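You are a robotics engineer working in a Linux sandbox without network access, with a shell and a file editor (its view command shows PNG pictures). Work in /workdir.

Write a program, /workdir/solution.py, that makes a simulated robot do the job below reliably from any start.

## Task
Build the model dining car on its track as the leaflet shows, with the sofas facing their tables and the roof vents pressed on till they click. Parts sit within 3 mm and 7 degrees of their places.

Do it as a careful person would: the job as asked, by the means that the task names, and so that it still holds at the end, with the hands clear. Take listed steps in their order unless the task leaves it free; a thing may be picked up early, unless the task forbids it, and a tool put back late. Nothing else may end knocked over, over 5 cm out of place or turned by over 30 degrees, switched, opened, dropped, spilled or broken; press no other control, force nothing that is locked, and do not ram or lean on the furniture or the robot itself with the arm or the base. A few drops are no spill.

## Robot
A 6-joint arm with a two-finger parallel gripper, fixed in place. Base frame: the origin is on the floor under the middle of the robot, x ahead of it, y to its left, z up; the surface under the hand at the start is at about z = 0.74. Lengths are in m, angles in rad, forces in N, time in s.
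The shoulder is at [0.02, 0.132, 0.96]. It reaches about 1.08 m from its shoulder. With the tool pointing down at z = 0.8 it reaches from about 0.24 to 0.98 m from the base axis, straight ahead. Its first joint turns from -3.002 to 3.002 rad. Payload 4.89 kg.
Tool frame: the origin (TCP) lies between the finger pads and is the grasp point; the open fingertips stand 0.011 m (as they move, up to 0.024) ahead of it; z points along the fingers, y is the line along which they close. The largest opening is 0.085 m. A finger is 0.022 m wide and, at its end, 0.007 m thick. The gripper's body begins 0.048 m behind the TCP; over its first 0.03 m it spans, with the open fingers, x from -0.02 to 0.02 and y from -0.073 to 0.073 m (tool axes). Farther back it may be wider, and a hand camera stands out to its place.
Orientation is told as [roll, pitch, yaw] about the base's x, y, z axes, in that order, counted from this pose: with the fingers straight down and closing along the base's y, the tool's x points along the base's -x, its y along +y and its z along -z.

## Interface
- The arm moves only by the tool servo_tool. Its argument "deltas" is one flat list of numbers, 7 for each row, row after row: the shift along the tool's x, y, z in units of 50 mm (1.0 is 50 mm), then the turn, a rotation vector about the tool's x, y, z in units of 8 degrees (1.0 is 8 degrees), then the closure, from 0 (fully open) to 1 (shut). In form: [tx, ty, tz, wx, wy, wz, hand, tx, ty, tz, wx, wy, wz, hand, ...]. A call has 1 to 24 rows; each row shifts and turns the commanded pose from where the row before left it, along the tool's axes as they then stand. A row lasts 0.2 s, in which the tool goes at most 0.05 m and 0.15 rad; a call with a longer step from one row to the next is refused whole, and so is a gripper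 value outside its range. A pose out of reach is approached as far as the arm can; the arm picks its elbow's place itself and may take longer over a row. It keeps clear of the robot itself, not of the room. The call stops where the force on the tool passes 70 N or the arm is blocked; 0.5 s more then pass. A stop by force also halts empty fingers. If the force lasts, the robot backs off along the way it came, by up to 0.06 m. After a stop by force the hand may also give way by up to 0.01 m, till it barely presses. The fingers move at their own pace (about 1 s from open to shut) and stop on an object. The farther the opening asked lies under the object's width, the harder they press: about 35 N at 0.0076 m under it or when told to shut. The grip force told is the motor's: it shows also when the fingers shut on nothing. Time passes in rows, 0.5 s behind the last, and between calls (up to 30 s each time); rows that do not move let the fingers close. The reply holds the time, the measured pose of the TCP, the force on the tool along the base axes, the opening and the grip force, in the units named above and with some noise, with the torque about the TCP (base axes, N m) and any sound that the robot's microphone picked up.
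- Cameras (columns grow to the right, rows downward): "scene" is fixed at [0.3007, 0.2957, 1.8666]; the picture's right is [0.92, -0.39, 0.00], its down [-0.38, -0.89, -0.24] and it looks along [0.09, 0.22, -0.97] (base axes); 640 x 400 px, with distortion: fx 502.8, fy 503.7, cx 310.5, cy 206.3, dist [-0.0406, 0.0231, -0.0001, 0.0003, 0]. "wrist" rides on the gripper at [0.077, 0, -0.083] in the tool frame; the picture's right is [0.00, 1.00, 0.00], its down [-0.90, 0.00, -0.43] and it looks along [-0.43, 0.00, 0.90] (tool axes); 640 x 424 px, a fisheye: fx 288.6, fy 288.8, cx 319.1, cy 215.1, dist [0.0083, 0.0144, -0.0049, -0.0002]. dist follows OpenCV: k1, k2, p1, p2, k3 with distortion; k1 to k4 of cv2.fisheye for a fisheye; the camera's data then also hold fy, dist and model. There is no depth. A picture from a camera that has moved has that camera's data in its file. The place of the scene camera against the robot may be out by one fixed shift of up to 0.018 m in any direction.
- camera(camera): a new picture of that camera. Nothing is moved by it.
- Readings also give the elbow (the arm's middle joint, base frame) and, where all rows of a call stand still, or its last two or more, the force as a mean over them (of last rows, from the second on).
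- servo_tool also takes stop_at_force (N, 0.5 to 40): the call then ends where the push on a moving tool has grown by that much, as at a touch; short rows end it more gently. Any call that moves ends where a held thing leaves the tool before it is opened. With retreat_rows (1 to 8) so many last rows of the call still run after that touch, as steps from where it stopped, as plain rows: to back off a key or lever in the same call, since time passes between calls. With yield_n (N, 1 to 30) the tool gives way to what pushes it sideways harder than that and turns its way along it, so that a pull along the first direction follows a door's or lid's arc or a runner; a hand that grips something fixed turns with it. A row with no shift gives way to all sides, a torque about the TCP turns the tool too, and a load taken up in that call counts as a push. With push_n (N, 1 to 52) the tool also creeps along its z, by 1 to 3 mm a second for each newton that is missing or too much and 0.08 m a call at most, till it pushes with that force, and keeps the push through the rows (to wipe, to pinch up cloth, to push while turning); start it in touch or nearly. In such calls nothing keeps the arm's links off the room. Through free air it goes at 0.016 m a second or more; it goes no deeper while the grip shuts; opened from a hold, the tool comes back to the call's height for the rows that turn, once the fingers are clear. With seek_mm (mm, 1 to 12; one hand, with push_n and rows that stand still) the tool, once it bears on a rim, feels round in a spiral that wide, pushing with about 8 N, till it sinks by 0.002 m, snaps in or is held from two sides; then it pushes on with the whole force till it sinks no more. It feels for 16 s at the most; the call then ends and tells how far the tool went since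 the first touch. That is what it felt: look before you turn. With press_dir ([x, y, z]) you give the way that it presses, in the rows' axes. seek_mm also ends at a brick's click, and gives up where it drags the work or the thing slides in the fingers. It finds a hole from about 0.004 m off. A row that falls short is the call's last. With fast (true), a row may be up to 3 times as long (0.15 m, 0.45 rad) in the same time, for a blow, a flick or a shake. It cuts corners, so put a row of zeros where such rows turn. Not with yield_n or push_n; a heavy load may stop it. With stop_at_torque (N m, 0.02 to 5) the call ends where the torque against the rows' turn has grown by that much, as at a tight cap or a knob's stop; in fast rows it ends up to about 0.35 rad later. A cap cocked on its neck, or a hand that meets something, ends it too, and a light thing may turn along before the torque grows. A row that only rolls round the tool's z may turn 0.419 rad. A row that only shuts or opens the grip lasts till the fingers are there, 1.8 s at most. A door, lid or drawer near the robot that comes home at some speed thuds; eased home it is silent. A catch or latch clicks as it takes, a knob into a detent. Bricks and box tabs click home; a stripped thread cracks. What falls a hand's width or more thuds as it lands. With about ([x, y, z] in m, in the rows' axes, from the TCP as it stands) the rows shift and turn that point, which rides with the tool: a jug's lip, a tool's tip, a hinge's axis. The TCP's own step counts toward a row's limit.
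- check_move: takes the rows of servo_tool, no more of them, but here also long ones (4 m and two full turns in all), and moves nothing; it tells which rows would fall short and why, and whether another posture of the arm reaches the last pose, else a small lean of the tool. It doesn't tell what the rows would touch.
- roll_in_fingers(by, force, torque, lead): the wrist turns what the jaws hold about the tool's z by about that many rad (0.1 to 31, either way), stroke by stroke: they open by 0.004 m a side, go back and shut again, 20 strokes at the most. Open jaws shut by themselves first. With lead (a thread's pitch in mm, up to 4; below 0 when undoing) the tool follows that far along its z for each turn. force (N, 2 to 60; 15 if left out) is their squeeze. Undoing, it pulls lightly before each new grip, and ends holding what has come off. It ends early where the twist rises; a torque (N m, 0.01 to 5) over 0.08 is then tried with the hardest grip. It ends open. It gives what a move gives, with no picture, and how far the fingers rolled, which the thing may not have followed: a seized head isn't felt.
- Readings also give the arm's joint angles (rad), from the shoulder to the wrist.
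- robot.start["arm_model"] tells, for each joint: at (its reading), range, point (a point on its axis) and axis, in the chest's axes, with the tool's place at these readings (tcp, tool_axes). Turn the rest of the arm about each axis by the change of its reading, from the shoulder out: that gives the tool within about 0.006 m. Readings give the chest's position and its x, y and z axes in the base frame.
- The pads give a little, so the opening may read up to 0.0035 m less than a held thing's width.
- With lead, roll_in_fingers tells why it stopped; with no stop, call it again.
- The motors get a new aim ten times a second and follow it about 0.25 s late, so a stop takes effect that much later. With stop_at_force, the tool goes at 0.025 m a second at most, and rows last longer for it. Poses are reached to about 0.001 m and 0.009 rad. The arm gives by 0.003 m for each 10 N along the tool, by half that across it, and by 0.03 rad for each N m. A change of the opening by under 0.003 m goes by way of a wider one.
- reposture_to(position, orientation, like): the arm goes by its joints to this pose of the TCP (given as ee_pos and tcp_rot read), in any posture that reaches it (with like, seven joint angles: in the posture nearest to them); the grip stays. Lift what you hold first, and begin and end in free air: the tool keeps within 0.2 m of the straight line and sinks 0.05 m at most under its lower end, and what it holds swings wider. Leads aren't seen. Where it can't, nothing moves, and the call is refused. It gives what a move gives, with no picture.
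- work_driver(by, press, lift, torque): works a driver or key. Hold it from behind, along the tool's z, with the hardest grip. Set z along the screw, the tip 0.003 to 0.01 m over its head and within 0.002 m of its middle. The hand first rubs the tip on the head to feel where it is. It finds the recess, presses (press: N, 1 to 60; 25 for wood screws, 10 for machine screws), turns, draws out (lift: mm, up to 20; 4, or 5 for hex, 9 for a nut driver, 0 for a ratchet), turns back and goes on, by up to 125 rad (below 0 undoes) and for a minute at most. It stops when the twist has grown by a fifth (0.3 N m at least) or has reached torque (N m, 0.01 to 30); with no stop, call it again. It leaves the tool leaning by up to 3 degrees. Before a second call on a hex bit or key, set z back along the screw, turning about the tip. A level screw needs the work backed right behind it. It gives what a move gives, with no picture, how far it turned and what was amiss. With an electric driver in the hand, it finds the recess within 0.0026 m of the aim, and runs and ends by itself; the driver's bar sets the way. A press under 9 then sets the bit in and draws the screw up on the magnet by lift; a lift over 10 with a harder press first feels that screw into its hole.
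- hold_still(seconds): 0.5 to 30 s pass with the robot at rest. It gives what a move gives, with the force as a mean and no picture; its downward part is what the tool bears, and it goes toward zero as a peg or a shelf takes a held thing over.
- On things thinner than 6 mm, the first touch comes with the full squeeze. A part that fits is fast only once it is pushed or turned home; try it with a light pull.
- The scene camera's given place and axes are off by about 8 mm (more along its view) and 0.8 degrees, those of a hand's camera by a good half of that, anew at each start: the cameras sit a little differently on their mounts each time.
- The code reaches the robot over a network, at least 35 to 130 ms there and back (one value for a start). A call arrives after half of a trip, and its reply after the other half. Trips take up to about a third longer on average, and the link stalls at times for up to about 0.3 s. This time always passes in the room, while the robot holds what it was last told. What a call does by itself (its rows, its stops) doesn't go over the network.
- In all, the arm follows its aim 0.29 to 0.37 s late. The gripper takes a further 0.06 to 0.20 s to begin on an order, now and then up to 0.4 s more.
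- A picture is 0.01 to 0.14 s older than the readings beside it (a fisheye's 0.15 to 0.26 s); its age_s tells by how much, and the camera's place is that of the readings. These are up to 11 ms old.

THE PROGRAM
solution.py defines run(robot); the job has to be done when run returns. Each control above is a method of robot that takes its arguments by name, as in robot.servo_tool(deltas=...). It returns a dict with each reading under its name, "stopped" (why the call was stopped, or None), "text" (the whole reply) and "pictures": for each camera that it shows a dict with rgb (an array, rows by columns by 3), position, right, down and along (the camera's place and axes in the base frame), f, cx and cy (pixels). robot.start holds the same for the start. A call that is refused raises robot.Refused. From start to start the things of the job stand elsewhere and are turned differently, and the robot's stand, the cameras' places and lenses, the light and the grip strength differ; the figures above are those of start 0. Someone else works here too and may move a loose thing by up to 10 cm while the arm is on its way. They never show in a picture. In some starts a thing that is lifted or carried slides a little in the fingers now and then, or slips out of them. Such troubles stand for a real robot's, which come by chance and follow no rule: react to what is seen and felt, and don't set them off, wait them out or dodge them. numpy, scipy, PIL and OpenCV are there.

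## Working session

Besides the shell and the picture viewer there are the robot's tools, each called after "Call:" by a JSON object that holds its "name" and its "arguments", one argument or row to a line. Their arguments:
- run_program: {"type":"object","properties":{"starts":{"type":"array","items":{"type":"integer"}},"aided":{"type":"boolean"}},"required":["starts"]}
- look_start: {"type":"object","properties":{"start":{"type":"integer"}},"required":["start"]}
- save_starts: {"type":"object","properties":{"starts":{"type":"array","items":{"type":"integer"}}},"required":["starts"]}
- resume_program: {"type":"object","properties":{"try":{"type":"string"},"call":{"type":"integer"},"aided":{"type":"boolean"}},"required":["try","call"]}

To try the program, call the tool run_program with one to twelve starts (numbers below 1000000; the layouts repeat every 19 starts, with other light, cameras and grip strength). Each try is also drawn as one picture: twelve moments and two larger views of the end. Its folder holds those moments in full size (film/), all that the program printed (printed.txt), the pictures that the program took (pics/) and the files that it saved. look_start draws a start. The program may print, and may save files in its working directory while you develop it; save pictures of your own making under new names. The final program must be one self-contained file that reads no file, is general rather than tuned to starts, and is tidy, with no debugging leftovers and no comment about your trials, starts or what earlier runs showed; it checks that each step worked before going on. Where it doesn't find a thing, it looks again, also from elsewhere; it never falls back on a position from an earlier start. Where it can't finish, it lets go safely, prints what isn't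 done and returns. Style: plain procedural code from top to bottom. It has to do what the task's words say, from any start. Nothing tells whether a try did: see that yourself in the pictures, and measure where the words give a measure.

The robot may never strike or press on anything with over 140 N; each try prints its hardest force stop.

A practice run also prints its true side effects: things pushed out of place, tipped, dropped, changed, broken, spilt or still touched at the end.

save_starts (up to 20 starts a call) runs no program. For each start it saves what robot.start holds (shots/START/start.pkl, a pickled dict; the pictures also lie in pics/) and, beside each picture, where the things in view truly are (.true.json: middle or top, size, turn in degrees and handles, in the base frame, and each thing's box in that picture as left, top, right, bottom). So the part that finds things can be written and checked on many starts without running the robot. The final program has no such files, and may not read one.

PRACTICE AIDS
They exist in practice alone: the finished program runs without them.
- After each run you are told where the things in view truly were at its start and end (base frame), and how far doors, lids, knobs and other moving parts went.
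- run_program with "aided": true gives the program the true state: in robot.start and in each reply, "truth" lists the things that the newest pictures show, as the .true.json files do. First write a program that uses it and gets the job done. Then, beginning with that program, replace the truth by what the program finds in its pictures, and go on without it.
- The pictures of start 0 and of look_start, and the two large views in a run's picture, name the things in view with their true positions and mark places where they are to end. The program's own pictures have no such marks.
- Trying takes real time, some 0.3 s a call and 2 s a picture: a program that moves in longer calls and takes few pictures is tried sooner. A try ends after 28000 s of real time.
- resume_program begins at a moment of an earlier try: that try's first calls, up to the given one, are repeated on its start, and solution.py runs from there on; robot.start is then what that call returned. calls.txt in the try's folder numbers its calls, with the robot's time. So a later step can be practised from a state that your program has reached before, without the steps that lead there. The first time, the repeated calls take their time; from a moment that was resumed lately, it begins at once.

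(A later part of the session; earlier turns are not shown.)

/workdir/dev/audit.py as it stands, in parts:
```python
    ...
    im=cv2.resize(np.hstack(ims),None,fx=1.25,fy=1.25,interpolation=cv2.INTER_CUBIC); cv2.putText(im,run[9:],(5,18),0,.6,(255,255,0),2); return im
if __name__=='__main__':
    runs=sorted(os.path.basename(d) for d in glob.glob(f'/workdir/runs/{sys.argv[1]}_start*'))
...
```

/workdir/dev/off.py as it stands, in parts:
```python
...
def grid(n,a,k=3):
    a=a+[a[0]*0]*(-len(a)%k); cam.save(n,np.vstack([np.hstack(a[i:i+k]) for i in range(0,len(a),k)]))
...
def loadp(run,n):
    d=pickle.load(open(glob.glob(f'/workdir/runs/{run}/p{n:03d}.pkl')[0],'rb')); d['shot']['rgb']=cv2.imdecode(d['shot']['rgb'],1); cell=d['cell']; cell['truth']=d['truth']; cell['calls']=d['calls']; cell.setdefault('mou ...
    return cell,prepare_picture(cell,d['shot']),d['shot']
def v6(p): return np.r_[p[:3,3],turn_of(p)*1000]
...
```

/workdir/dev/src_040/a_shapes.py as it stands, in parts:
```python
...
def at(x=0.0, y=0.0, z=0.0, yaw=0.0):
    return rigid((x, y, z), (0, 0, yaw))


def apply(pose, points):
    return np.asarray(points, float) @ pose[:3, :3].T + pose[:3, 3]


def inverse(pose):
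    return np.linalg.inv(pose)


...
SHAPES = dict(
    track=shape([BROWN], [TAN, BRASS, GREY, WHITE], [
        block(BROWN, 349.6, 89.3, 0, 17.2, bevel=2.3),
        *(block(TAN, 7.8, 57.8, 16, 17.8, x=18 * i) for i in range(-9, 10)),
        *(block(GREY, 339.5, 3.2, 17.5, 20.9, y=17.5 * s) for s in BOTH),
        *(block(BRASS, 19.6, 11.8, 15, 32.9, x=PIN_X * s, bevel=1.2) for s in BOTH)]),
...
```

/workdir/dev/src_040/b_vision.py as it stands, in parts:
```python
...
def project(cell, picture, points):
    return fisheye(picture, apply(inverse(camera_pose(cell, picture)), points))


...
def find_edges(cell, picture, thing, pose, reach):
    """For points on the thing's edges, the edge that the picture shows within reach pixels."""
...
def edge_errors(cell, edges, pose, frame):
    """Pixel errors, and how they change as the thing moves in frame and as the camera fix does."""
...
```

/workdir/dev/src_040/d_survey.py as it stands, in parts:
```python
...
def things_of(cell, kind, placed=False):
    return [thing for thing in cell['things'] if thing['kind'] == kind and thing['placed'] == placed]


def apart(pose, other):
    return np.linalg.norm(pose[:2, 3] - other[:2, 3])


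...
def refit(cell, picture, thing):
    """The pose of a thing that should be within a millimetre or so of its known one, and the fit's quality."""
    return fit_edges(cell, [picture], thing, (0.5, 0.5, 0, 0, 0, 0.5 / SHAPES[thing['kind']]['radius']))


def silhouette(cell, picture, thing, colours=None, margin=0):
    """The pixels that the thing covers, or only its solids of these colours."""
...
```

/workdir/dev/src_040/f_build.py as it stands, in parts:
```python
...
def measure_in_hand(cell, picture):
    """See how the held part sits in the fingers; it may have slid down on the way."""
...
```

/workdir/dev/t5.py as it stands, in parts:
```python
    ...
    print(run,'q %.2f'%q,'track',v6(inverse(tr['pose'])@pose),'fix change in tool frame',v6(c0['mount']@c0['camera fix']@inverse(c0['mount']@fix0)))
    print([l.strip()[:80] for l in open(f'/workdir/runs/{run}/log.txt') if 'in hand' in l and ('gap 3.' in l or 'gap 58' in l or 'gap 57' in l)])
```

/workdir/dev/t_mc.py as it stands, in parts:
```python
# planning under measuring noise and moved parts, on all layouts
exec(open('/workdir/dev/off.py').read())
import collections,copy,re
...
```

View /tmp/a.png

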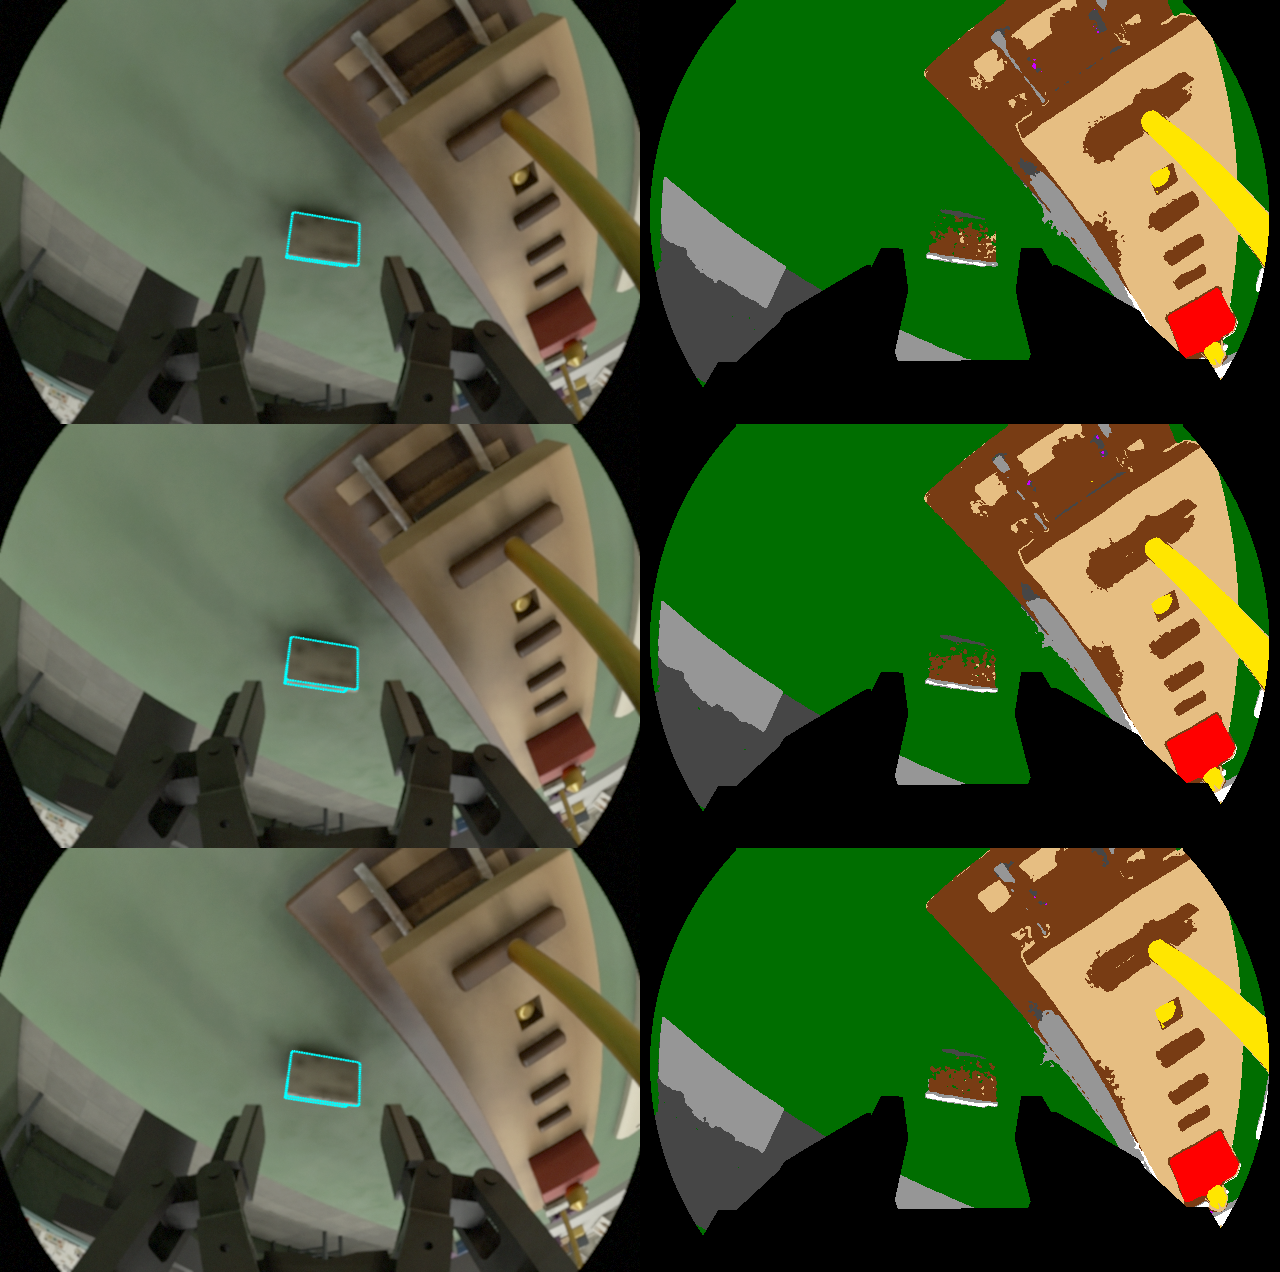

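```bash
cd /workdir; sed -n 52,100p runs/040_start129/log.txt | cut -c1-230
```

```text
[79 179s] lower -> 0.29
[82 182s] car p026
[82 182s] CHECK p026 bogie True vs seat [ 0.23 -0.1   2.94] TRUE d [ 0.1  0.4 -2.9] yaw -45.0 tilt 0
[82 182s] ===== step 1 bogie (-112, 0, 21, 0) real 169
[85 188s] p027 [ 232.  573.  869. -112.] 0.5s
[85 188s] found bogie [230.25 573.86 740.6  154.83] tilt 0 TRUE d [-0.3  0.1 -2.9] yaw -25.0 tilt 0
[85 188s] grip of 24 0.0s ('fit', [-25.0, 0.0], 46, 57, array([ 0.  ,  0.  , 30.55]), 'cost 1.5', 'stretch 486')
[92 203s] pick p028 gap 45.9 F [-0.03  0.18  0.11] [-0.14  0.    0.84  0.   -4.    0.  ] TRUE d [ 0.2  0.7 -2.9] yaw -25.0 tilt 0
[92 203s] TEST DROP bogie [387.48 582.38 794.23 -41.13] track [-138.2   -29.16   53.63] 11 12
[94 208s] MISHAP bogie it slipped out of the fingers (next t05) tool [426.44 584.14 825.4  134.91] line ['insert', 'travel', 'partial', 'set_opening', 'g', 'g', 'follow', 'note_reading', 'note_reading']
[103 230s] p032 [340. 539. 912.   9.] 0.4s
[103 230s] p032 [340. 539. 912.   9.] 0.3s
[103 230s] p032 [340. 539. 912.   9.] 0.5s
[103 230s] LOCATE p029-032 23s [426.59 584.08 794.   -45.09] -> (array([315.34, 540.2 , 769.7 ,  -7.79]), 'tilt 160', np.float64(1.33816958831017), 'TRUE d [0.5 0.8 1.5] yaw -8.0 tilt 159')
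[103 230s] found bogie [315.34 540.2  769.7   -7.79] tilt 160 TRUE d [0.5 0.8 1.5] yaw -8.0 tilt 159
[103 230s] grip of 625 1.3s ('SHIFT', [57.0, 15.0], 66, 85, array([-0.  , 18.39,  4.29]), 'cost 37.0', 'stretch 404')
[110 252s] STOPPED stopped in row 1: the force on the tool passed its limit at 70 N (the readings are from after the stop); the commanded pose is now the measured one [-0.2, -0.8, 1.3]
[112 255s] MISHAP bogie it could not be taken (next t06) tool [ 307.74  516.74  805.3  -122.7 ] line ['g', 'g', 'pick_up']
[122 277s] p037 [329. 556. 911. -27.] 0.5s
[122 277s] p037 [329. 556. 911. -27.] 0.9s
[122 277s] p037 [329. 556. 911. -27.] 0.5s
[122 277s] LOCATE p034-037 24s [315.11 539.91 769.7   -7.6 ] -> (array([ 306.9 ,  563.51,  770.4 , -122.01]), 'tilt 165', np.float64(1.3364857674695751), 'TRUE d [-0.3 -0.2  1.3] yaw 58.0 tilt 165')
[122 277s] found bogie [ 306.9   563.51  770.4  -122.01] tilt 165 TRUE d [-0.3 -0.2  1.3] yaw 58.0 tilt 165
[122 277s] grip of 595 0.1s ('SHIFT', [58.0, -45.0], 46, np.int64(57), array([-8.6 ,  0.  ,  7.21]), 'cost 27.9', 'stretch 715')
[130 299s] pick p038 gap 46.0 F [ 0.05 -0.08 -0.11] [ 0.72  0.   -0.42  0.    0.5   0.  ] TRUE d [-0.2 -0.5  1.3] yaw 58.0 tilt 165
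[130 299s] grip of 115 0.1s ('SHIFT', [75.0, -60.0], 46, np.int64(57), array([-17.42,   0.  ,  34.06]), 'cost 12.2', 'stretch 759')
[134 307s] p039 [ 249.  553.  837. -105.] 0.3s
[134 307s] grip of 115 0.0s ('SHIFT', [75.0, -60.0], 46, np.int64(57), array([-17.42,   0.  ,  34.06]), 'cost 12.2', 'stretch 759')
[138 318s] STOPPED stopped in row 18: the force on the tool changed by as much as was asked; the commanded pose now lies on the row's line, as far along as the tool got [-0.7, -0.9, 0.8]
[140 322s] set down [246.73 545.32 773.45  74.92] tilt 90 track [-211.35 -154.98   32.85]
[151 344s] p043 [277. 561. 912. -12.] 0.3s
[151 344s] p043 [277. 561. 912. -12.] 0.3s
[151 344s] p043 [277. 561. 912. -12.] 0.3s
[151 344s] LOCATE p040-043 22s [246.73 545.32 773.45  74.92] -> (array([247.86, 545.36, 773.45,  50.02]), 'tilt 90', np.float64(1.4413351275166573), 'TRUE d [-0.2 -2.1 -0.5] yaw -78.0 tilt 90')
[151 344s] found bogie [247.86 545.36 773.45  50.02] tilt 90 TRUE d [-0.2 -2.1 -0.5] yaw -78.0 tilt 90
[151 344s] grip of 2345 0.1s ('SHIFT', [75.0, -60.0], 46, np.int64(57), array([ 7.42,  0.  , 34.06]), 'cost 12.3', 'stretch 759')
[159 365s] pick p044 gap 45.9 F [ 0.06 -0.15  0.02] [ 0.2   0.   -0.2   0.    0.99 -0.  ] TRUE d [-2.  -2.5 -0.5] yaw -72.0 tilt 90
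[162 373s] p045 [ 263.  540.  826. -105.] 0.3s
[166 382s] STOPPED stopped in row 12: the force on the tool changed by as much as was asked; the commanded pose now lies on the row's line, as far along as the tool got [-0.1, -0.7, 1.0]
[168 386s] set down [ 265.35  547.87  736.2  -105.08] tilt 0 track [-200.  -140.    -4.4]
[177 406s] p049 [288. 555. 912.  16.] 0.3s
[177 406s] p049 [288. 555. 912.  16.] 0.5s +roof(660,562,135|1.38) -roof(651,557,135|1.47)
[177 406s] p049 [288. 555. 912.  16.] 0.4s
[177 406s] LOCATE p046-049 20s [ 265.35  547.87  736.2  -105.08] -> (array([ 265.8 ,  549.64,  739.68, -105.05]), 'tilt 1', np.float64(1.7092167898550894), 'TRUE d [ 0.4  0.4 -2. ] yaw -105.0 tilt 0')
[177 406s] found bogie [ 265.8   549.64  739.68 -105.05] tilt 1 TRUE d [ 0.4  0.4 -2. ] yaw -105.0 tilt 0
[177 406s] grip of 24 0.0s ('fit', [75.0, 0.0], 46, 57, array([ 0.  ,  0.  , 30.55]), 'cost 1.3', 'stretch 473')
[184 426s] pick p050 gap 45.8 F [0.02 0.04 0.15] [-0.5   0.    0.07  0.   -1.71  0.  ] TRUE d [-0.6  0.2 -2. ] yaw -105.0 tilt 0
[188 436s] in hand p051 [-0.55  0.26 -0.02 -0.15 -0.75  0.67] gap 45.8  TRUE d [1.01 0.12 1.77] tilt 0
[188 436s] car p051
```

```bash
cd /workdir; S=$(grep "===== step" runs/040_start120/log.txt | tail -1 | sed 's/.*step \([0-9]*\) .*/\1/'); dev/brief.sh 040_start120 $S 32; cat dev/src/a_shapes.py | sed -n 95,208p
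```

```text
[110 238s] ===== step 1 bogie (-112, 0, 21, 0) real 213
[203 455s] LOCATE p052-064 85s [292.77 364.46 740.02 -45.  ] -> (([ 573.71,  301.92,  753.88, -123.99]), 'tilt 24', (1.0691990011567096), 'TRUE d [ 9.5  2.5 -6.7] yaw 58.0 tilt 121')
[203 455s] found bogie [ 573.71  301.92  753.88 -123.99] tilt 24 TRUE d [ 9.5  2.5 -6.7] yaw 58.0 tilt 121
[203 455s] grip of 24 0.2s ('fit', [57.0, -3.0], 46, 53, ([ 5.  ,  0.  , 35.55]), 'cost 9.4', 'stretch 462')
[208 468s] MISHAP bogie it could not be taken (next t04) tool [ 559.08  321.57  808.   -123.91] line ['g', 'g', 'pick_up']
[240 541s] LOCATE p066-075 57s [573.71 301.92 753.88  56.01] -> None
[249 561s] p078 [  67.  676. 1046.  -96.] 0.5s +roof(485,501,142|1.29) -roof(477,504,142|1.59)
[334 760s] LOCATE p094-106 103s [292.77 364.46 740.02 -45.  ] -> None
[350 806s] LOCATE p107-113 44s [483.69 555.37 740.02 -45.  ] -> (([ 565.27,  317.12,  771.34, -121.68]), 'tilt 118', (1.4584881560137783), 'TRUE d [-0.2 -0.  -0.1] yaw 58.0 tilt 121')
[350 806s] found bogie [ 565.27  317.12  771.34 -121.68] tilt 118 TRUE d [-0.2 -0.  -0.1] yaw 58.0 tilt 121
[350 806s] grip of 1310 0.2s ('SHIFT', [-32.0, 0.0], 66, np.int64(77), ([-0.  , -1.08,  4.63]), 'cost 24.3', 'stretch 490')
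[360 829s] pick p114 gap 66.0 F [ 0.12 -0.27  0.03] [-0.16  0.   -0.69  0.   -0.07 -0.  ] TRUE d [-0.1  0.2 -0.1] yaw 57.0 tilt 120
[360 829s] grip of 70 0.0s ('SHIFT', [-190.0, 30.0], 66, 85, ([ 0.  , -9.54, 28.01]), 'cost 18.0', 'stretch 717')
[363 836s] grip of 70 0.0s ('SHIFT', [-190.0, 30.0], 66, 85, ([ 0.  , -9.54, 28.01]), 'cost 18.0', 'stretch 717')
[370 850s] set down [657.89 345.83 762.92 -75.  ] tilt 90 track [271.35 145.02  22.9 ]
[381 872s] LOCATE p116-119 26s [657.89 345.83 762.92 -75.  ] -> (([657.45, 346.66, 762.92, -74.97]), 'tilt 90', (1.5446986625110934), 'TRUE d [-1.2 -1.1  0.1] yaw 105.0 tilt 90')
[381 872s] found bogie [657.45 346.66 762.92 -74.97] tilt 90 TRUE d [-1.2 -1.1  0.1] yaw 105.0 tilt 90
[381 872s] grip of 2080 0.1s ('SHIFT', [-190.0, 30.0], 66, 85, ([ 0.  , -9.54, 28.01]), 'cost 18.0', 'stretch 717')
[392 894s] pick p120 gap 44.0 F [-0.06  0.06  0.41] [-0.21  0.   -0.88  0.    0.01  0.  ] TRUE d [-8.2 14.1  0.1] yaw 115.0 tilt 90
[399 916s] MISHAP bogie the arm did not get to where it had to go (next t06) tool [722.88 329.97 789.   134.91] line ['g', 'set_down', 'travel']
[404 924s] MISHAP bogie the arm did not get to where it had to go (next t07) tool [694.48 358.87 789.1  134.79] line ['g', 'set_down', 'travel']
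[409 933s] MISHAP bogie the arm did not get to where it had to go (next t08) tool [694.68 331.07 789.2  134.79] line ['g', 'set_down', 'travel']
[414 942s] MISHAP bogie the arm did not get to where it had to go (next t09) tool [722.68 302.47 789.2  134.91] line ['g', 'set_down', 'travel']
[419 951s] MISHAP bogie the arm did not get to where it had to go (next t10) tool [667.68 358.17 789.   134.79] line ['g', 'set_down', 'travel']
[424 960s] MISHAP bogie the arm did not get to where it had to go (next t11) tool [666.98 385.07 789.   134.68] line ['g', 'set_down', 'travel']
[429 968s] MISHAP bogie the arm did not get to where it had to go (next t12) tool [695.68 385.67 788.8  134.28] line ['g', 'set_down', 'travel']
[434 977s] MISHAP bogie the arm did not get to where it had to go (next t13) tool [722.68 357.77 789.2  134.91] line ['g', 'set_down', 'travel']
[439 986s] MISHAP bogie the arm did not get to where it had to go (next t14) tool [694.98 301.47 788.9  134.22] line ['g', 'set_down', 'travel']
[444 996s] MISHAP bogie the arm did not get to where it had to go (next t15) tool [640.48 361.97 788.9  164.3 ] line ['g', 'set_down', 'travel']
[449 1005s] MISHAP bogie the arm did not get to where it had to go (next t16) tool [665.48 414.97 788.9  134.51] line ['g', 'set_down', 'travel']
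[454 1018s] MISHAP bogie the arm did not get to where it had to go (next t17) tool [ 411.48  173.57  789.2  -135.19] line ['g', 'set_down', 'travel']
[469 1050s] fix [-5.25  0.69  1.92 -6.01  1.25 -8.73] [-0.72  0.27  0.  ] [ 76.8    0.17 -83.07] table 740.02 real 984
    for a, b, c in np.vstack([part['triangles'] for part in solids]):
        n = int(max(np.linalg.norm(b - a), np.linalg.norm(c - a)) / spacing * 1.5) + 1
        u, v = np.mgrid[:n + 1, :n + 1].reshape(2, -1, 1) / n
        points.append((a + u * (b - a) + v * (c - a))[(u + v)[:, 0] < 1.001])
    points = np.vstack(points)
    return points[np.unique((points // spacing), axis=0, return_index=True)[1]]


def wall(y=0.0, z=0.0):
    """A window wall: its two rails, its end panels and the pillars between its windows."""
    pieces = [(261.6, 42.5, 49.6, 0), (261.6, 0, 20, 0),
              *((length, 0, 49.6, x * s) for length, x in ((25.6, 118), (21, 28.5)) for s in BOTH)]
    return [block(PURPLE, length, 4.15, z + bottom, z + top, x, y, 0.55) for length, bottom, top, x in pieces]


def rack(*slots):
    """The rack with walls in these of its slots."""
    base = block(TAN, 279.7, 83.9, 0, RACK_TOP)
    return shape([TAN, BROWN, PURPLE], [RED], [base, *(part for y in slots for part in wall(y, RACK_Z))],
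                 outline=[base, *(block(PURPLE, 262, 4, RACK_Z, 56, y=y) for y in slots)])


def shape(main, others, solids, outline=None):
    """A thing that stands on z = 0: its main and other colours, its solids, and those it is found by."""
    corners = np.vstack([part['corners'] for part in solids])
    radius = np.hypot(corners[:, 0], corners[:, 1]).max()
    return dict(main=main, colours=main + others, solids=solids, outline=outline or solids,
                corners=corners, radius=radius, height=corners[:, 2].max(),
                cloud=np.vstack([corners, surface_points(solids, 3 + radius / 50)]))


HIDDEN, GREEN, DARK, GREY, WHITE, TAN, BROWN, BLUE, PURPLE, BRASS, RED = range(11)
BOTH = (1, -1)
PIN_X, ROD_X, SLOT_X, SLOT_Y = 112, 137.5, 5.7, 23.55
RACK_Y, RACK_Z, RACK_TOP = 25, 6, 19.4

SHAPES = dict(
    track=shape([BROWN], [TAN, BRASS, GREY, WHITE], [
        block(BROWN, 349.6, 89.3, 0, 17.2, bevel=2.3),
        *(block(TAN, 7.8, 57.8, 16, 17.8, x=18 * i) for i in range(-9, 10)),
        *(block(GREY, 339.5, 3.2, 17.5, 20.9, y=17.5 * s) for s in BOTH),
        *(block(BRASS, 19.6, 11.8, 15, 32.9, x=PIN_X * s, bevel=1.2) for s in BOTH)]),
    bogie=shape([DARK], [GREY, BRASS], [
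        block(DARK, 65.7, 45.8, 19.7, 21.8),
        block(DARK, 65.5, 28.6, 4.4, 21),
        *(block(DARK, 59.5, 2, 8.1, 21, y=21.5 * s) for s in BOTH),
        turned(BRASS, [(3.9, 21), (3.9, 28.5), (2.3, 30.2)])]),
    floor=shape([TAN], [BROWN, BRASS], [
        block(TAN, 299.6, 57.7, 0, 9.8),
        *(block(BROWN, 4.8, 17.7, 8, 14.9, x=x, bevel=1) for x in (-98, -72, -46, 0, 46, 72, 98)),
        *(block(BROWN, 5.8, 33.7, 8, 15.1, x=ROD_X * s, bevel=1) for s in BOTH),
        *(block(DARK, 9.4, 9.4, 9, 9.82, x=PIN_X * s) for s in BOTH),
        *(turned(BRASS, [(2.9, 9), (2.9, 81.2), (1.7, 83)], x=ROD_X * s) for s in BOTH)]),
    counter=shape([RED], [BRASS, BROWN], [
        block(RED, 21.6, 35.7, 0, 23.9, bevel=0.55), block(DARK, 5.8, 18.8, -0.02, 1),
        turned(BRASS, [(5.9, 23), (5.9, 34.9), (2.5, 38.5)])]),
    table=shape([WHITE], [GREY], [
        block(WHITE, 23.7, 35.7, 19.3, 21.3, bevel=0.7),
        block(WHITE, 11.7, 33.6, 0, 20), block(DARK, 5.8, 18.8, -0.02, 1)]),
    sofa=shape([BLUE], [], [
        block(BLUE, 17.9, 35.8, 0, 13.1, bevel=0.7), block(DARK, 5.8, 18.8, -0.02, 1),
        block(BLUE, 5.5, 35.4, 10, 28.8, x=-5.95, bevel=1)]),
    end=shape([PURPLE], [DARK, GREY], [
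        block(PURPLE, 18.1, 57.8, 0, 49.9, x=-3.35),
        block(PURPLE, 24.8, 41.9, 0, 49.9),
        *(block(PURPLE, 24.8, 2.8, 0, 49.9, y=27.5 * s) for s in BOTH),
        block(DARK, 7, 7, 49, 49.92), block(DARK, 7, 35, -0.02, 1),
        block(DARK, 5, 24.4, 2.4, 44, x=-14)]),
    wall=shape([PURPLE], [], wall()),
    roof=shape([WHITE], [], [
        solid(WHITE, [(152.9 * i, y * j, z) for i in BOTH for j in BOTH
                      for y, z in ((28.75, 0), (28.75, 8.1), (22.5, 12.4), (10.5, 14.75))]),
        *(turned(DARK, [(3.9, 14), (3.9, 14.77)], x=ROD_X * s) for s in BOTH)]),
    vent=shape([BRASS], [TAN], [turned(BRASS, [(8.55, 0), (8.55, 10.65), (3.9, 14.9)])]),
    rack=rack(RACK_Y, -RACK_Y), empty_rack=rack(),
    leaflet=shape([WHITE], [GREY, TAN, BROWN, PURPLE, RED, BLUE], [sheet(257), block(WHITE, 420, 150, 0, 4, y=75)],
                  outline=[sheet(110)]),
)


def finger_reach(gap):
    """How far the fingertips stand ahead of the TCP at this opening."""
    return np.sqrt(57.15 ** 2 - (gap / 2 - 5.5) ** 2) - 32.85


@lru_cache
def hand_solids(gap):
    """Fingers, links, body, camera and wrist in the tool frame."""
    inner, tip = gap / 2, finger_reach(gap)
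    pad = [(11, inner, tip), (11, inner + 7.5, tip), (11, inner, tip - 38), (11, inner + 10, tip - 38)]
    knuckle = [(9, inner + 12, tip - 10), (14, inner + 1, tip - 38), (14, inner + 31, tip - 46),
               (14, inner + 31, tip - 56), (14, inner + 1, tip - 56)]
    links = [(20, inner + 2, tip - 39), (20, inner + 14, tip - 39), (14, inner + 31, tip - 50),
             (14, 64 + inner / 6, -60), (14, 64 + inner / 6, -90), (20, 5, -90), (20, 5, -70)]
    return [*(solid(DARK, [(x * i, y * s, z) for x, y, z in outline for i in BOTH])
              for outline in (pad, knuckle, links) for s in BOTH),
            block(DARK, 76, 90, -150, -63), block(DARK, 60, 50, -125, -74, x=68),
            block(DARK, 100, 100, -300, -80)]


def cast(solids, eye, rays):
    """For each ray, the first hit as a multiple of its length, with the colour and normal there."""
    depth, colour, normal = np.full(len(rays), np.inf), np.full(len(rays), HIDDEN), np.zeros_like(rays)
    for part in solids:
        planes = part['planes']
        slope = rays @ planes[:, :3].T
        crossing = -(planes[:, :3] @ eye + planes[:, 3]) / np.where(slope == 0, 1e-12, slope)
        entering = np.where(slope < 0, crossing, -np.inf)
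        enter, leave = entering.max(1), np.where(slope < 0, np.inf, crossing).min(1)
        hit = (enter > 0) & (enter < leave) & (enter < depth)
        depth[hit], colour[hit], normal[hit] = enter[hit], part['colour'], planes[entering[hit].argmax(1), :3]
    return depth, colour, normal
```

```bash
cd /workdir; grep -n "car p\|===== step\|hover\|lower ->\|MISHAP\|grip of\|CHECK" runs/040_start123/log.txt | sed 's/np.float64//; s/array//g' | cut -c1-170 | sed -n 14,90p
```

```text
54:[67 138s] CHECK p021 bogie True vs seat [-0.54  0.3   1.53] TRUE d [ 0.9  0.3 -2.5] yaw 135.0 tilt 0
55:[67 138s] ===== step 2 floor (0, 0, 43, 0) real 132
58:[70 144s] grip of 40 0.0s ('fit', [-43.0, 0.0], 58, 69, ([ 0.  ,  0.  , 21.24]), 'cost 1.3', 'stretch 273')
61:[79 162s] car p024
62:[80 164s] hover [-0.42 -0.41 12.6   3.03 -5.03 -1.48] TRUE d [ 0.3  0.1 -0.3] yaw -45.0 tilt 0
65:[82 170s] lower -> -0.10
66:[85 174s] car p025
67:[85 174s] CHECK p025 floor True vs seat [-0.24 -0.47 -1.45] TRUE d [ 0.   0.3 -0.7] yaw -45.0 tilt 0
68:[85 174s] ===== step 3 counter (0, 0, 53, 0) real 162
71:[89 181s] grip of 24 0.0s None
72:[89 181s] grip of 3525 0.2s ('SHIFT', [-32.0, 0.0], 22, np.int64(33), ([ 0.  ,  3.93, 26.01]), 'cost 4.2', 'stretch 782')
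82:[114 238s] grip of 24 0.0s ('fit', [45.0, -0.0], 36, 47, ([ 0.  ,  0.  , 28.92]), 'cost 0.9', 'stretch 546')
85:[125 267s] car p034 floor [-0.27 -0.36 -1.63]
86:[126 269s] hover [ 0.24 -0.    8.32 -0.03 -0.36  4.05] TRUE d [0.8 0.3 0.2] yaw -45.0 tilt 0
89:[128 274s] lower -> 0.22
90:[131 278s] car p035 floor [-0.12 -0.19  0.21]
91:[131 278s] CHECK p035 counter True vs seat [0.42 0.1  4.66] TRUE d [ 0.8  0.5 -0.5] yaw -45.0 tilt 0
92:[131 278s] ===== step 4 table (72, 0, 53, 0) real 246
95:[134 284s] grip of 24 0.0s ('fit', [-257.0, 0.0], 36, 47, ([ 0.  ,  0.  , 29.92]), 'cost 1.4', 'stretch 392')
98:[143 301s] car p038 floor [-0.38  0.16 -0.41]
99:[144 303s] hover [-0.3   0.01  9.31  3.94  2.36 -0.46] TRUE d [ 0.7 -0.3 -0.2] yaw 135.0 tilt 0
103:[147 309s] lower -> 0.01
104:[150 313s] car p039 floor [ 0.03 -0.    1.32]
105:[150 313s] CHECK p039 table True vs seat [-0.24  0.39 -1.88] TRUE d [ 1.3  0.4 -0.9] yaw 135.0 tilt 0
106:[150 313s] ===== step 5 table (-72, 0, 53, 0) real 274
109:[153 319s] grip of 24 0.0s ('fit', [-260.0, 0.0], 36, 47, ([ 0.  ,  0.  , 29.92]), 'cost 1.3', 'stretch 519')
112:[163 341s] car p042 floor [0.35 0.06 0.7 ]
113:[164 343s] hover [ 0.34 -0.15  9.21 -3.93 -5.15  1.03] TRUE d [ 0.8 -0.5 -0.1] yaw 135.0 tilt 0
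116:[166 348s] lower -> 0.21
117:[169 352s] car p043 floor [-0.07  0.12 -0.23]
118:[169 352s] CHECK p043 table True vs seat [ 0.69  0.1  -3.54] TRUE d [ 0.4  0.5 -0.9] yaw 135.0 tilt 0
119:[169 352s] ===== step 6 sofa (46, 0, 53, 0) real 305
122:[172 358s] grip of 8 0.0s ('fit', [-88.0, -0.0], 36, 47, ([ 0.  ,  0.  , 25.92]), 'cost 4.1', 'stretch 361')
125:[184 389s] car p046 floor [-0.22  0.01 -0.18]
126:[185 391s] hover [0.08 0.05 9.1  1.99 2.86 5.9 ] TRUE d [ 0.5 -0.6 -0.7] yaw 135.0 tilt 0
129:[187 396s] lower -> 0.10
130:[190 400s] car p047 floor [ 0.04 -0.1   0.25]
131:[190 400s] CHECK p047 sofa True vs seat [0.16 0.42 6.83] TRUE d [ 1.2 -0.8 -0.6] yaw 135.0 tilt 0
132:[190 400s] ===== step 7 sofa (98, 0, 53, 3.141592653589793) real 344
135:[193 406s] grip of 8 0.1s ('fit', [-4.0, 0.0], 36, 43, ([-5.  ,  0.  , 25.92]), 'cost 9.6', 'stretch 636')
138:[204 429s] car p050 floor [-1.24  0.19  0.48]
139:[205 431s] hover [ 0.59 -0.19  9.2  -2.94  1.08 -1.86] TRUE d [-0.1 -0.4  0.2] yaw -45.0 tilt 0
142:[207 434s] lower -> 5.10
144:[209 436s] car p051 floor [-0.91  0.1   0.49]
145:[210 438s] hover [-0.09  0.09  8.91  5.15 -0.05 -1.96] TRUE d [ 0.1 -0.5 -0.5] yaw -45.0 tilt 0
148:[212 442s] lower -> 5.31
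150:[214 444s] car p052 floor [-0.35 -0.22  0.72]
151:[215 446s] hover [ 0.13 -0.42  8.8  -2.76  0.81 -2.26] TRUE d [-0.1  0.3 -0.4] yaw -45.0 tilt 0
154:[217 449s] lower -> 5.10
156:[219 451s] car p053 floor [-0.64  0.02 -0.09]
157:[220 453s] hover [ 0.16 -0.11  9.3  -1.67  0.64  7.17] TRUE d [0.4 0.2 0.1] yaw -44.0 tilt 0
160:[222 457s] lower -> 5.00
162:[224 459s] car p054 floor [ 0.09 -0.02 -0.33]
163:[225 461s] hover [-0.41  0.54  9.6  -0.59  1.52 -1.19] TRUE d [ 0.5  0.  -0.2] yaw -45.0 tilt 0
166:[227 465s] lower -> 4.90
168:[229 466s] car p055 floor [-0.47  0.14  0.  ]
169:[230 468s] hover [ 0.53 -0.07  8.91 -1.5   0.34 -0.87] TRUE d [-0.   0.5 -0.5] yaw -45.0 tilt 0
172:[232 472s] lower -> 5.11
174:[234 474s] car p056 floor [-1.07 -0.08  0.35]
175:[236 478s] hover [-0.1  -0.33  8.81 -1.43  0.18 -1.  ] TRUE d [-0.3  0.5 -0.4] yaw -45.0 tilt 0
178:[238 482s] lower -> 5.31
180:[240 483s] car p057 floor [-0.73  0.07  0.29]
181:[241 485s] hover [ 0.21 -0.    8.41 -1.38  0.19 -1.15] TRUE d [ 0.5  0.1 -0. ] yaw -45.0 tilt 0
184:[243 489s] lower -> 5.01
185:[244 490s] MISHAP sofa it would not go in (next t10) tool [504.26 364.99 838.2  134.91] line ['insert', 'insert']
194:[262 532s] grip of 8 0.0s ('fit', [-255.0, 0.0], 36, 47, ([ 0.  ,  0.  , 25.92]), 'cost 1.7', 'stretch 339')
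197:[273 555s] car p064
198:[278 563s] hover [ 1.02  0.52  6.82 -0.04  1.21  4.06] TRUE d [ 0.5 -0.2 -0.5] yaw -45.0 tilt 0
201:[280 566s] lower -> 6.82
203:[282 568s] car p065
204:[283 569s] hover [-0.03 -0.21  8.72 -0.06  0.15 -4.76] TRUE d [ 1.2  0.  -0.4] yaw -45.0 tilt 0
207:[285 573s] lower -> 6.52
209:[287 575s] car p066
210:[289 578s] hover [-0.3   0.21  9.62 -0.05  0.3   4.34] TRUE d [ 0.9 -0.1 -0.3] yaw -45.0 tilt 0
213:[291 582s] lower -> 6.52
215:[293 584s] car p067
216:[294 585s] hover [ 0.29 -0.01  9.02 -0.01  0.64 -4.65] TRUE d [ 1.  -0.5  0.3] yaw -45.0 tilt 0
```

```bash
cd /workdir; cat > /tmp/k2.py <<'E'
exec(open('/workdir/dev/off.py').read())
ims=[]
for n in (46,47,50,51,57,64):
    c,p,_=loadp('040_start123',n)
    if c['held']: measure_in_hand(c,p)
    t=things_of(c,'floor',True)[0]
    pose,q=refit(c,p,t)
    e=find_edges(c,p,t,pose,1.5); r,s=edge_errors(c,e,pose,pose); w=e['weights']/(1+(r/.3)**2)
    I=(s[:,[0,1,5]].T*w)@s[:,[0,1,5]]
    print(n,'%.2f'%q,v6(inverse(t['pose'])@pose),np.sqrt(np.diag(np.linalg.inv(I))),len(w))
    im=cv2.resize((255*(p['image']/255.)**.65).astype(np.uint8),None,fx=1.25,fy=1.25)
    uv=project(c,p,apply(pose,e['points']))
    for u,x,ww,sx in zip(uv,r,e['weights'],s[:,0]):
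        cv2.circle(im,(int((u[0]+.1)*20),int((u[1]+.1)*20)),18,(0,0,255) if ww<0.1 else (255,0,0) if abs(sx)>.5 else (0,255,255),-1,cv2.LINE_AA,4)
    ims.append(im)
grid('/tmp/a.png',ims,2)
E
OMP_NUM_THREADS=1 python /tmp/k2.py
```

```text
46 0.95 [-0.22  0.01  0.    0.   -0.   -0.18] [0.05 0.05 0.  ] 541
47 0.96 [ 0.04 -0.1   0.    0.   -0.    0.25] [0.06 0.04 0.  ] 659
50 0.93 [-1.24  0.19  0.   -0.    0.    0.48] [0.26 0.06 0.  ] 312
51 0.91 [-0.91  0.1   0.   -0.    0.    0.49] [0.2  0.06 0.  ] 314
57 0.87 [-0.73  0.07 -0.   -0.    0.    0.29] [0.24 0.06 0.  ] 308
64 0.43 [ 0.1  -0.44 -0.    0.   -0.   -1.79] [0.33 0.1  0.  ] 480
```

View /tmp/a.png

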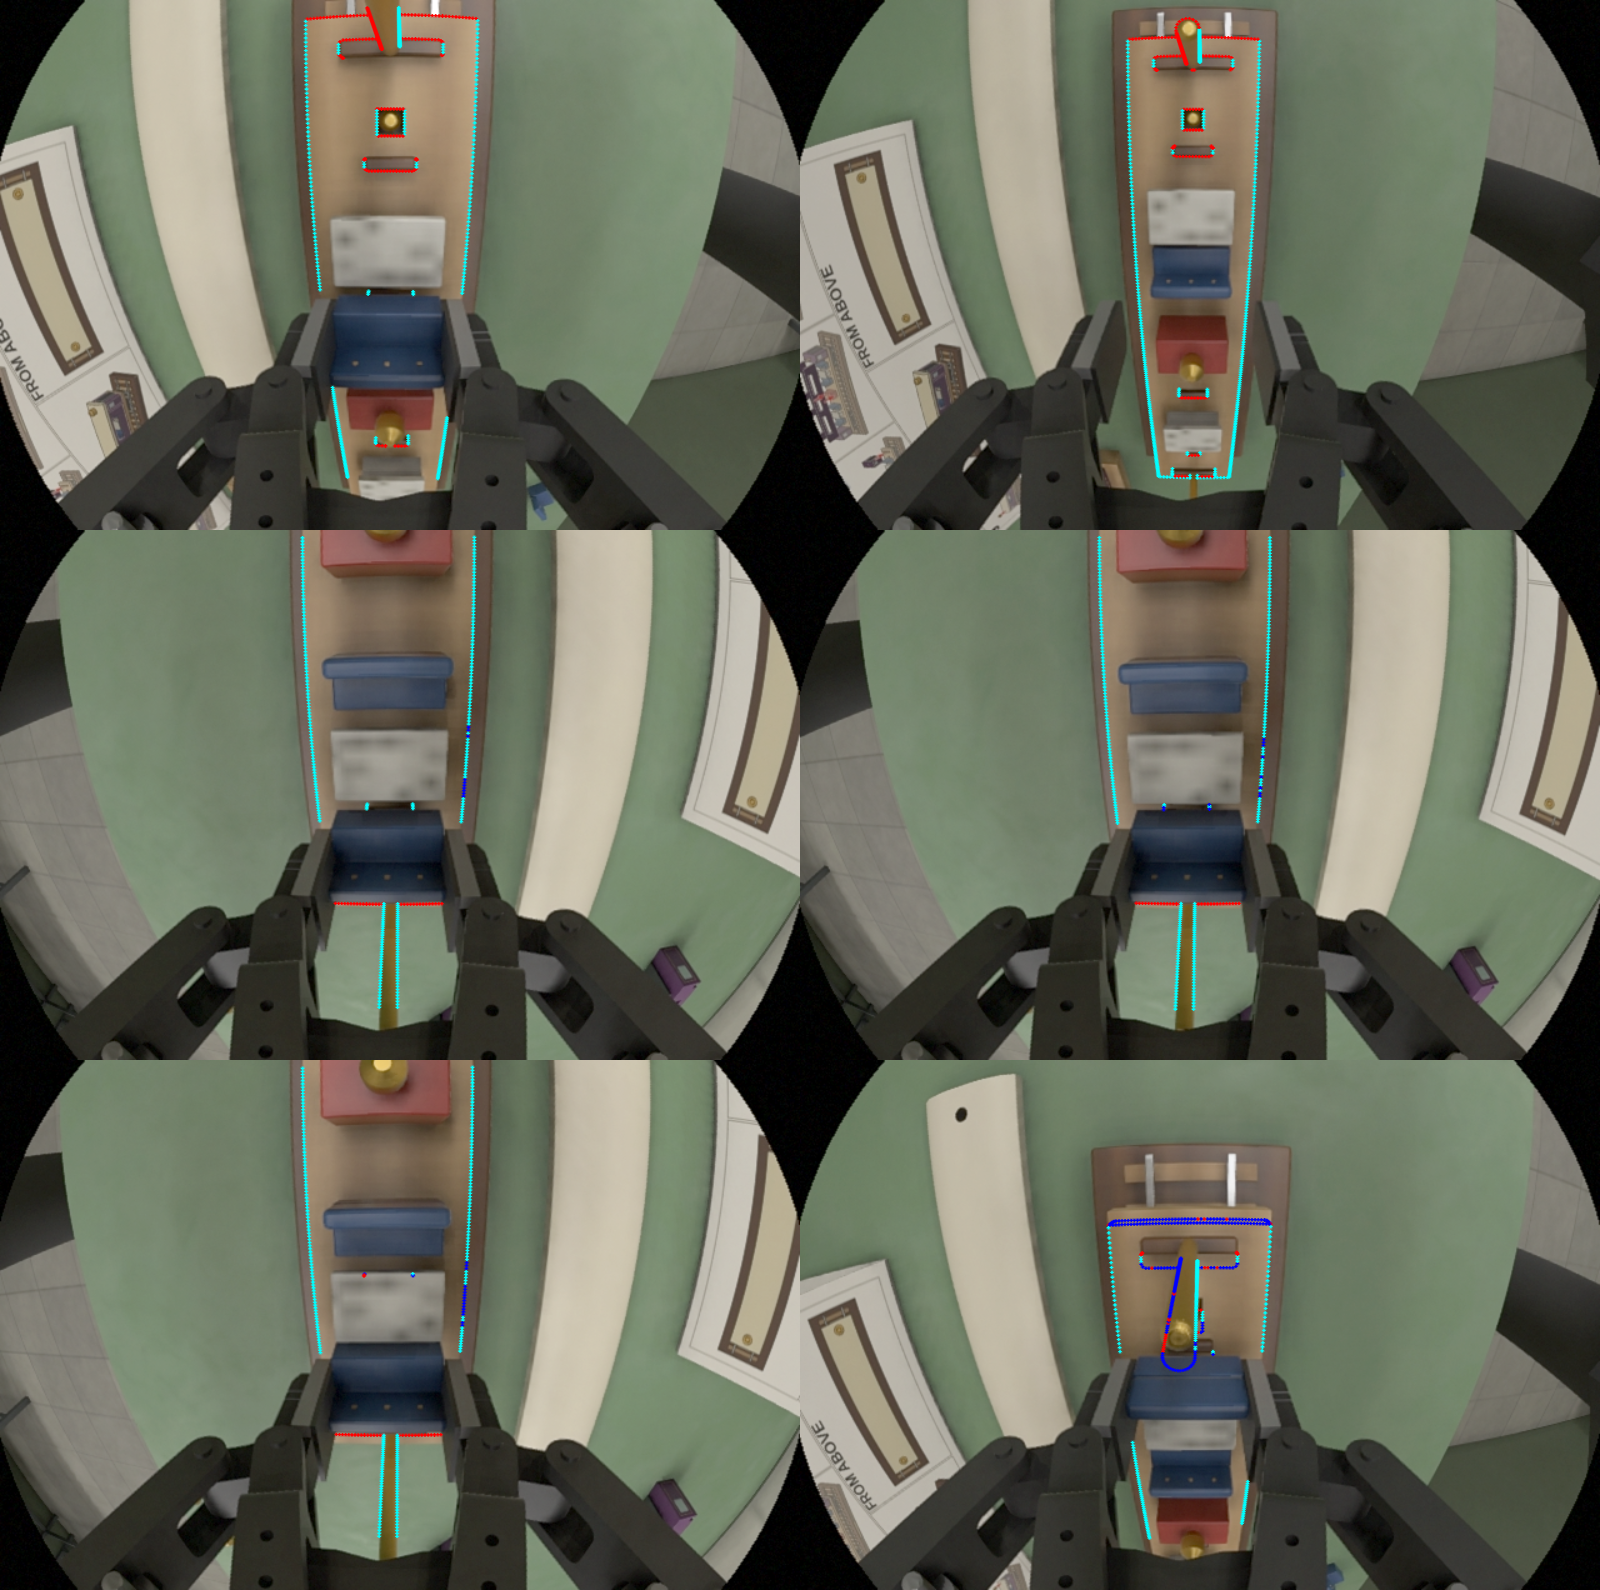

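```bash
cd /workdir; ls -d runs/*/ | sed 's/_start.*//' | uniq -c | tail -14 | tr '\n' ' '; ls runs/03*/p010.pkl runs/040*/p010.pkl | wc -l; df -h /workdir | tail -1
cat > /tmp/k3.py <<'E'
exec(open('/workdir/dev/off.py').read())
import re,os
from multiprocessing import Pool
fe=find_edges
def find_edges2(cell,picture,thing,pose,reach):
    e=fe(cell,picture,thing,pose,reach)
    if e is None or not cell['held'] or thing is cell['held'] or not cell.get('m'): return e
    uv=project(cell,picture,apply(pose,e['points'])).round().astype(int)
    ok=~silhouette(cell,picture,cell['held'],margin=cell['m'])[uv[:,1],uv[:,0]]
    if ok.sum()<8: return None
    return dict(e,**{k:e[k][ok] for k in ('points','normals','weights','targets')})
find_edges=find_edges2
def one(run):
    out=[]
    for n in re.findall(r'\] car p(\d+)',open(f'/workdir/runs/{run}/log.txt').read()):
        c,p,_=loadp(run,int(n))
        if not things_of(c,'floor',True): continue
        if c['held']:
            try: measure_in_hand(c,p)
            except Mishap: continue
        for kind in ('floor','end'):
          for t in things_of(c,kind,True):
            if apart(t['pose'],p['tool'])>SHAPES[kind]['radius']+95: continue
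            row=dict(run=run,n=int(n),kind=kind,held=c['held'] and c['held']['kind'],x=apply(inverse(c['track']['pose']),p['tool'][:3,3])[0],cam=p['tool'][:3,0]@c['track']['pose'][:3,0],prev=v6(inverse(c['track']['pose']@at(*t['step'][1]))@t['pose']))
            for m in (0,4):
                c['m']=m
                pose,q=refit(c,p,t); e=find_edges(c,p,t,pose,1.5)
                if e is None: row[m]=(0,np.zeros(6),np.ones(3)*9); continue
                r,s=edge_errors(c,e,pose,pose); w=e['weights']/(1+(r/.3)**2)
                I=(s[:,[0,1,5]].T*w)@s[:,[0,1,5]]+np.eye(3)*.01
                row[m]=(q,v6(inverse(t['pose'])@pose),np.sqrt(np.diag(np.linalg.inv(I))))
            out.append(row)
    return out
if __name__=='__main__':
    runs=[os.path.basename(d) for d in sorted(glob.glob('/workdir/runs/039_*')+glob.glob('/workdir/runs/040_*'))]
    with Pool(2) as P: res=sum(P.map(one,runs),[])
    pickle.dump(res,open('/tmp/k3.pkl','wb')); print(len(res))
E
time OMP_NUM_THREADS=1 python /tmp/k3.py
```

```text
      1 runs/027       1 runs/028       4 runs/029       1 runs/030      12 runs/031      12 runs/032      12 runs/033       4 runs/034      12 runs/035      12 runs/036       1 runs/037      12 runs/038      12 runs/039      12 runs/040 63
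/dev/vda        252G  9.3G   72G  12% /
1077
real	1m44.722s
user	3m7.957s
sys	0m12.466s
```

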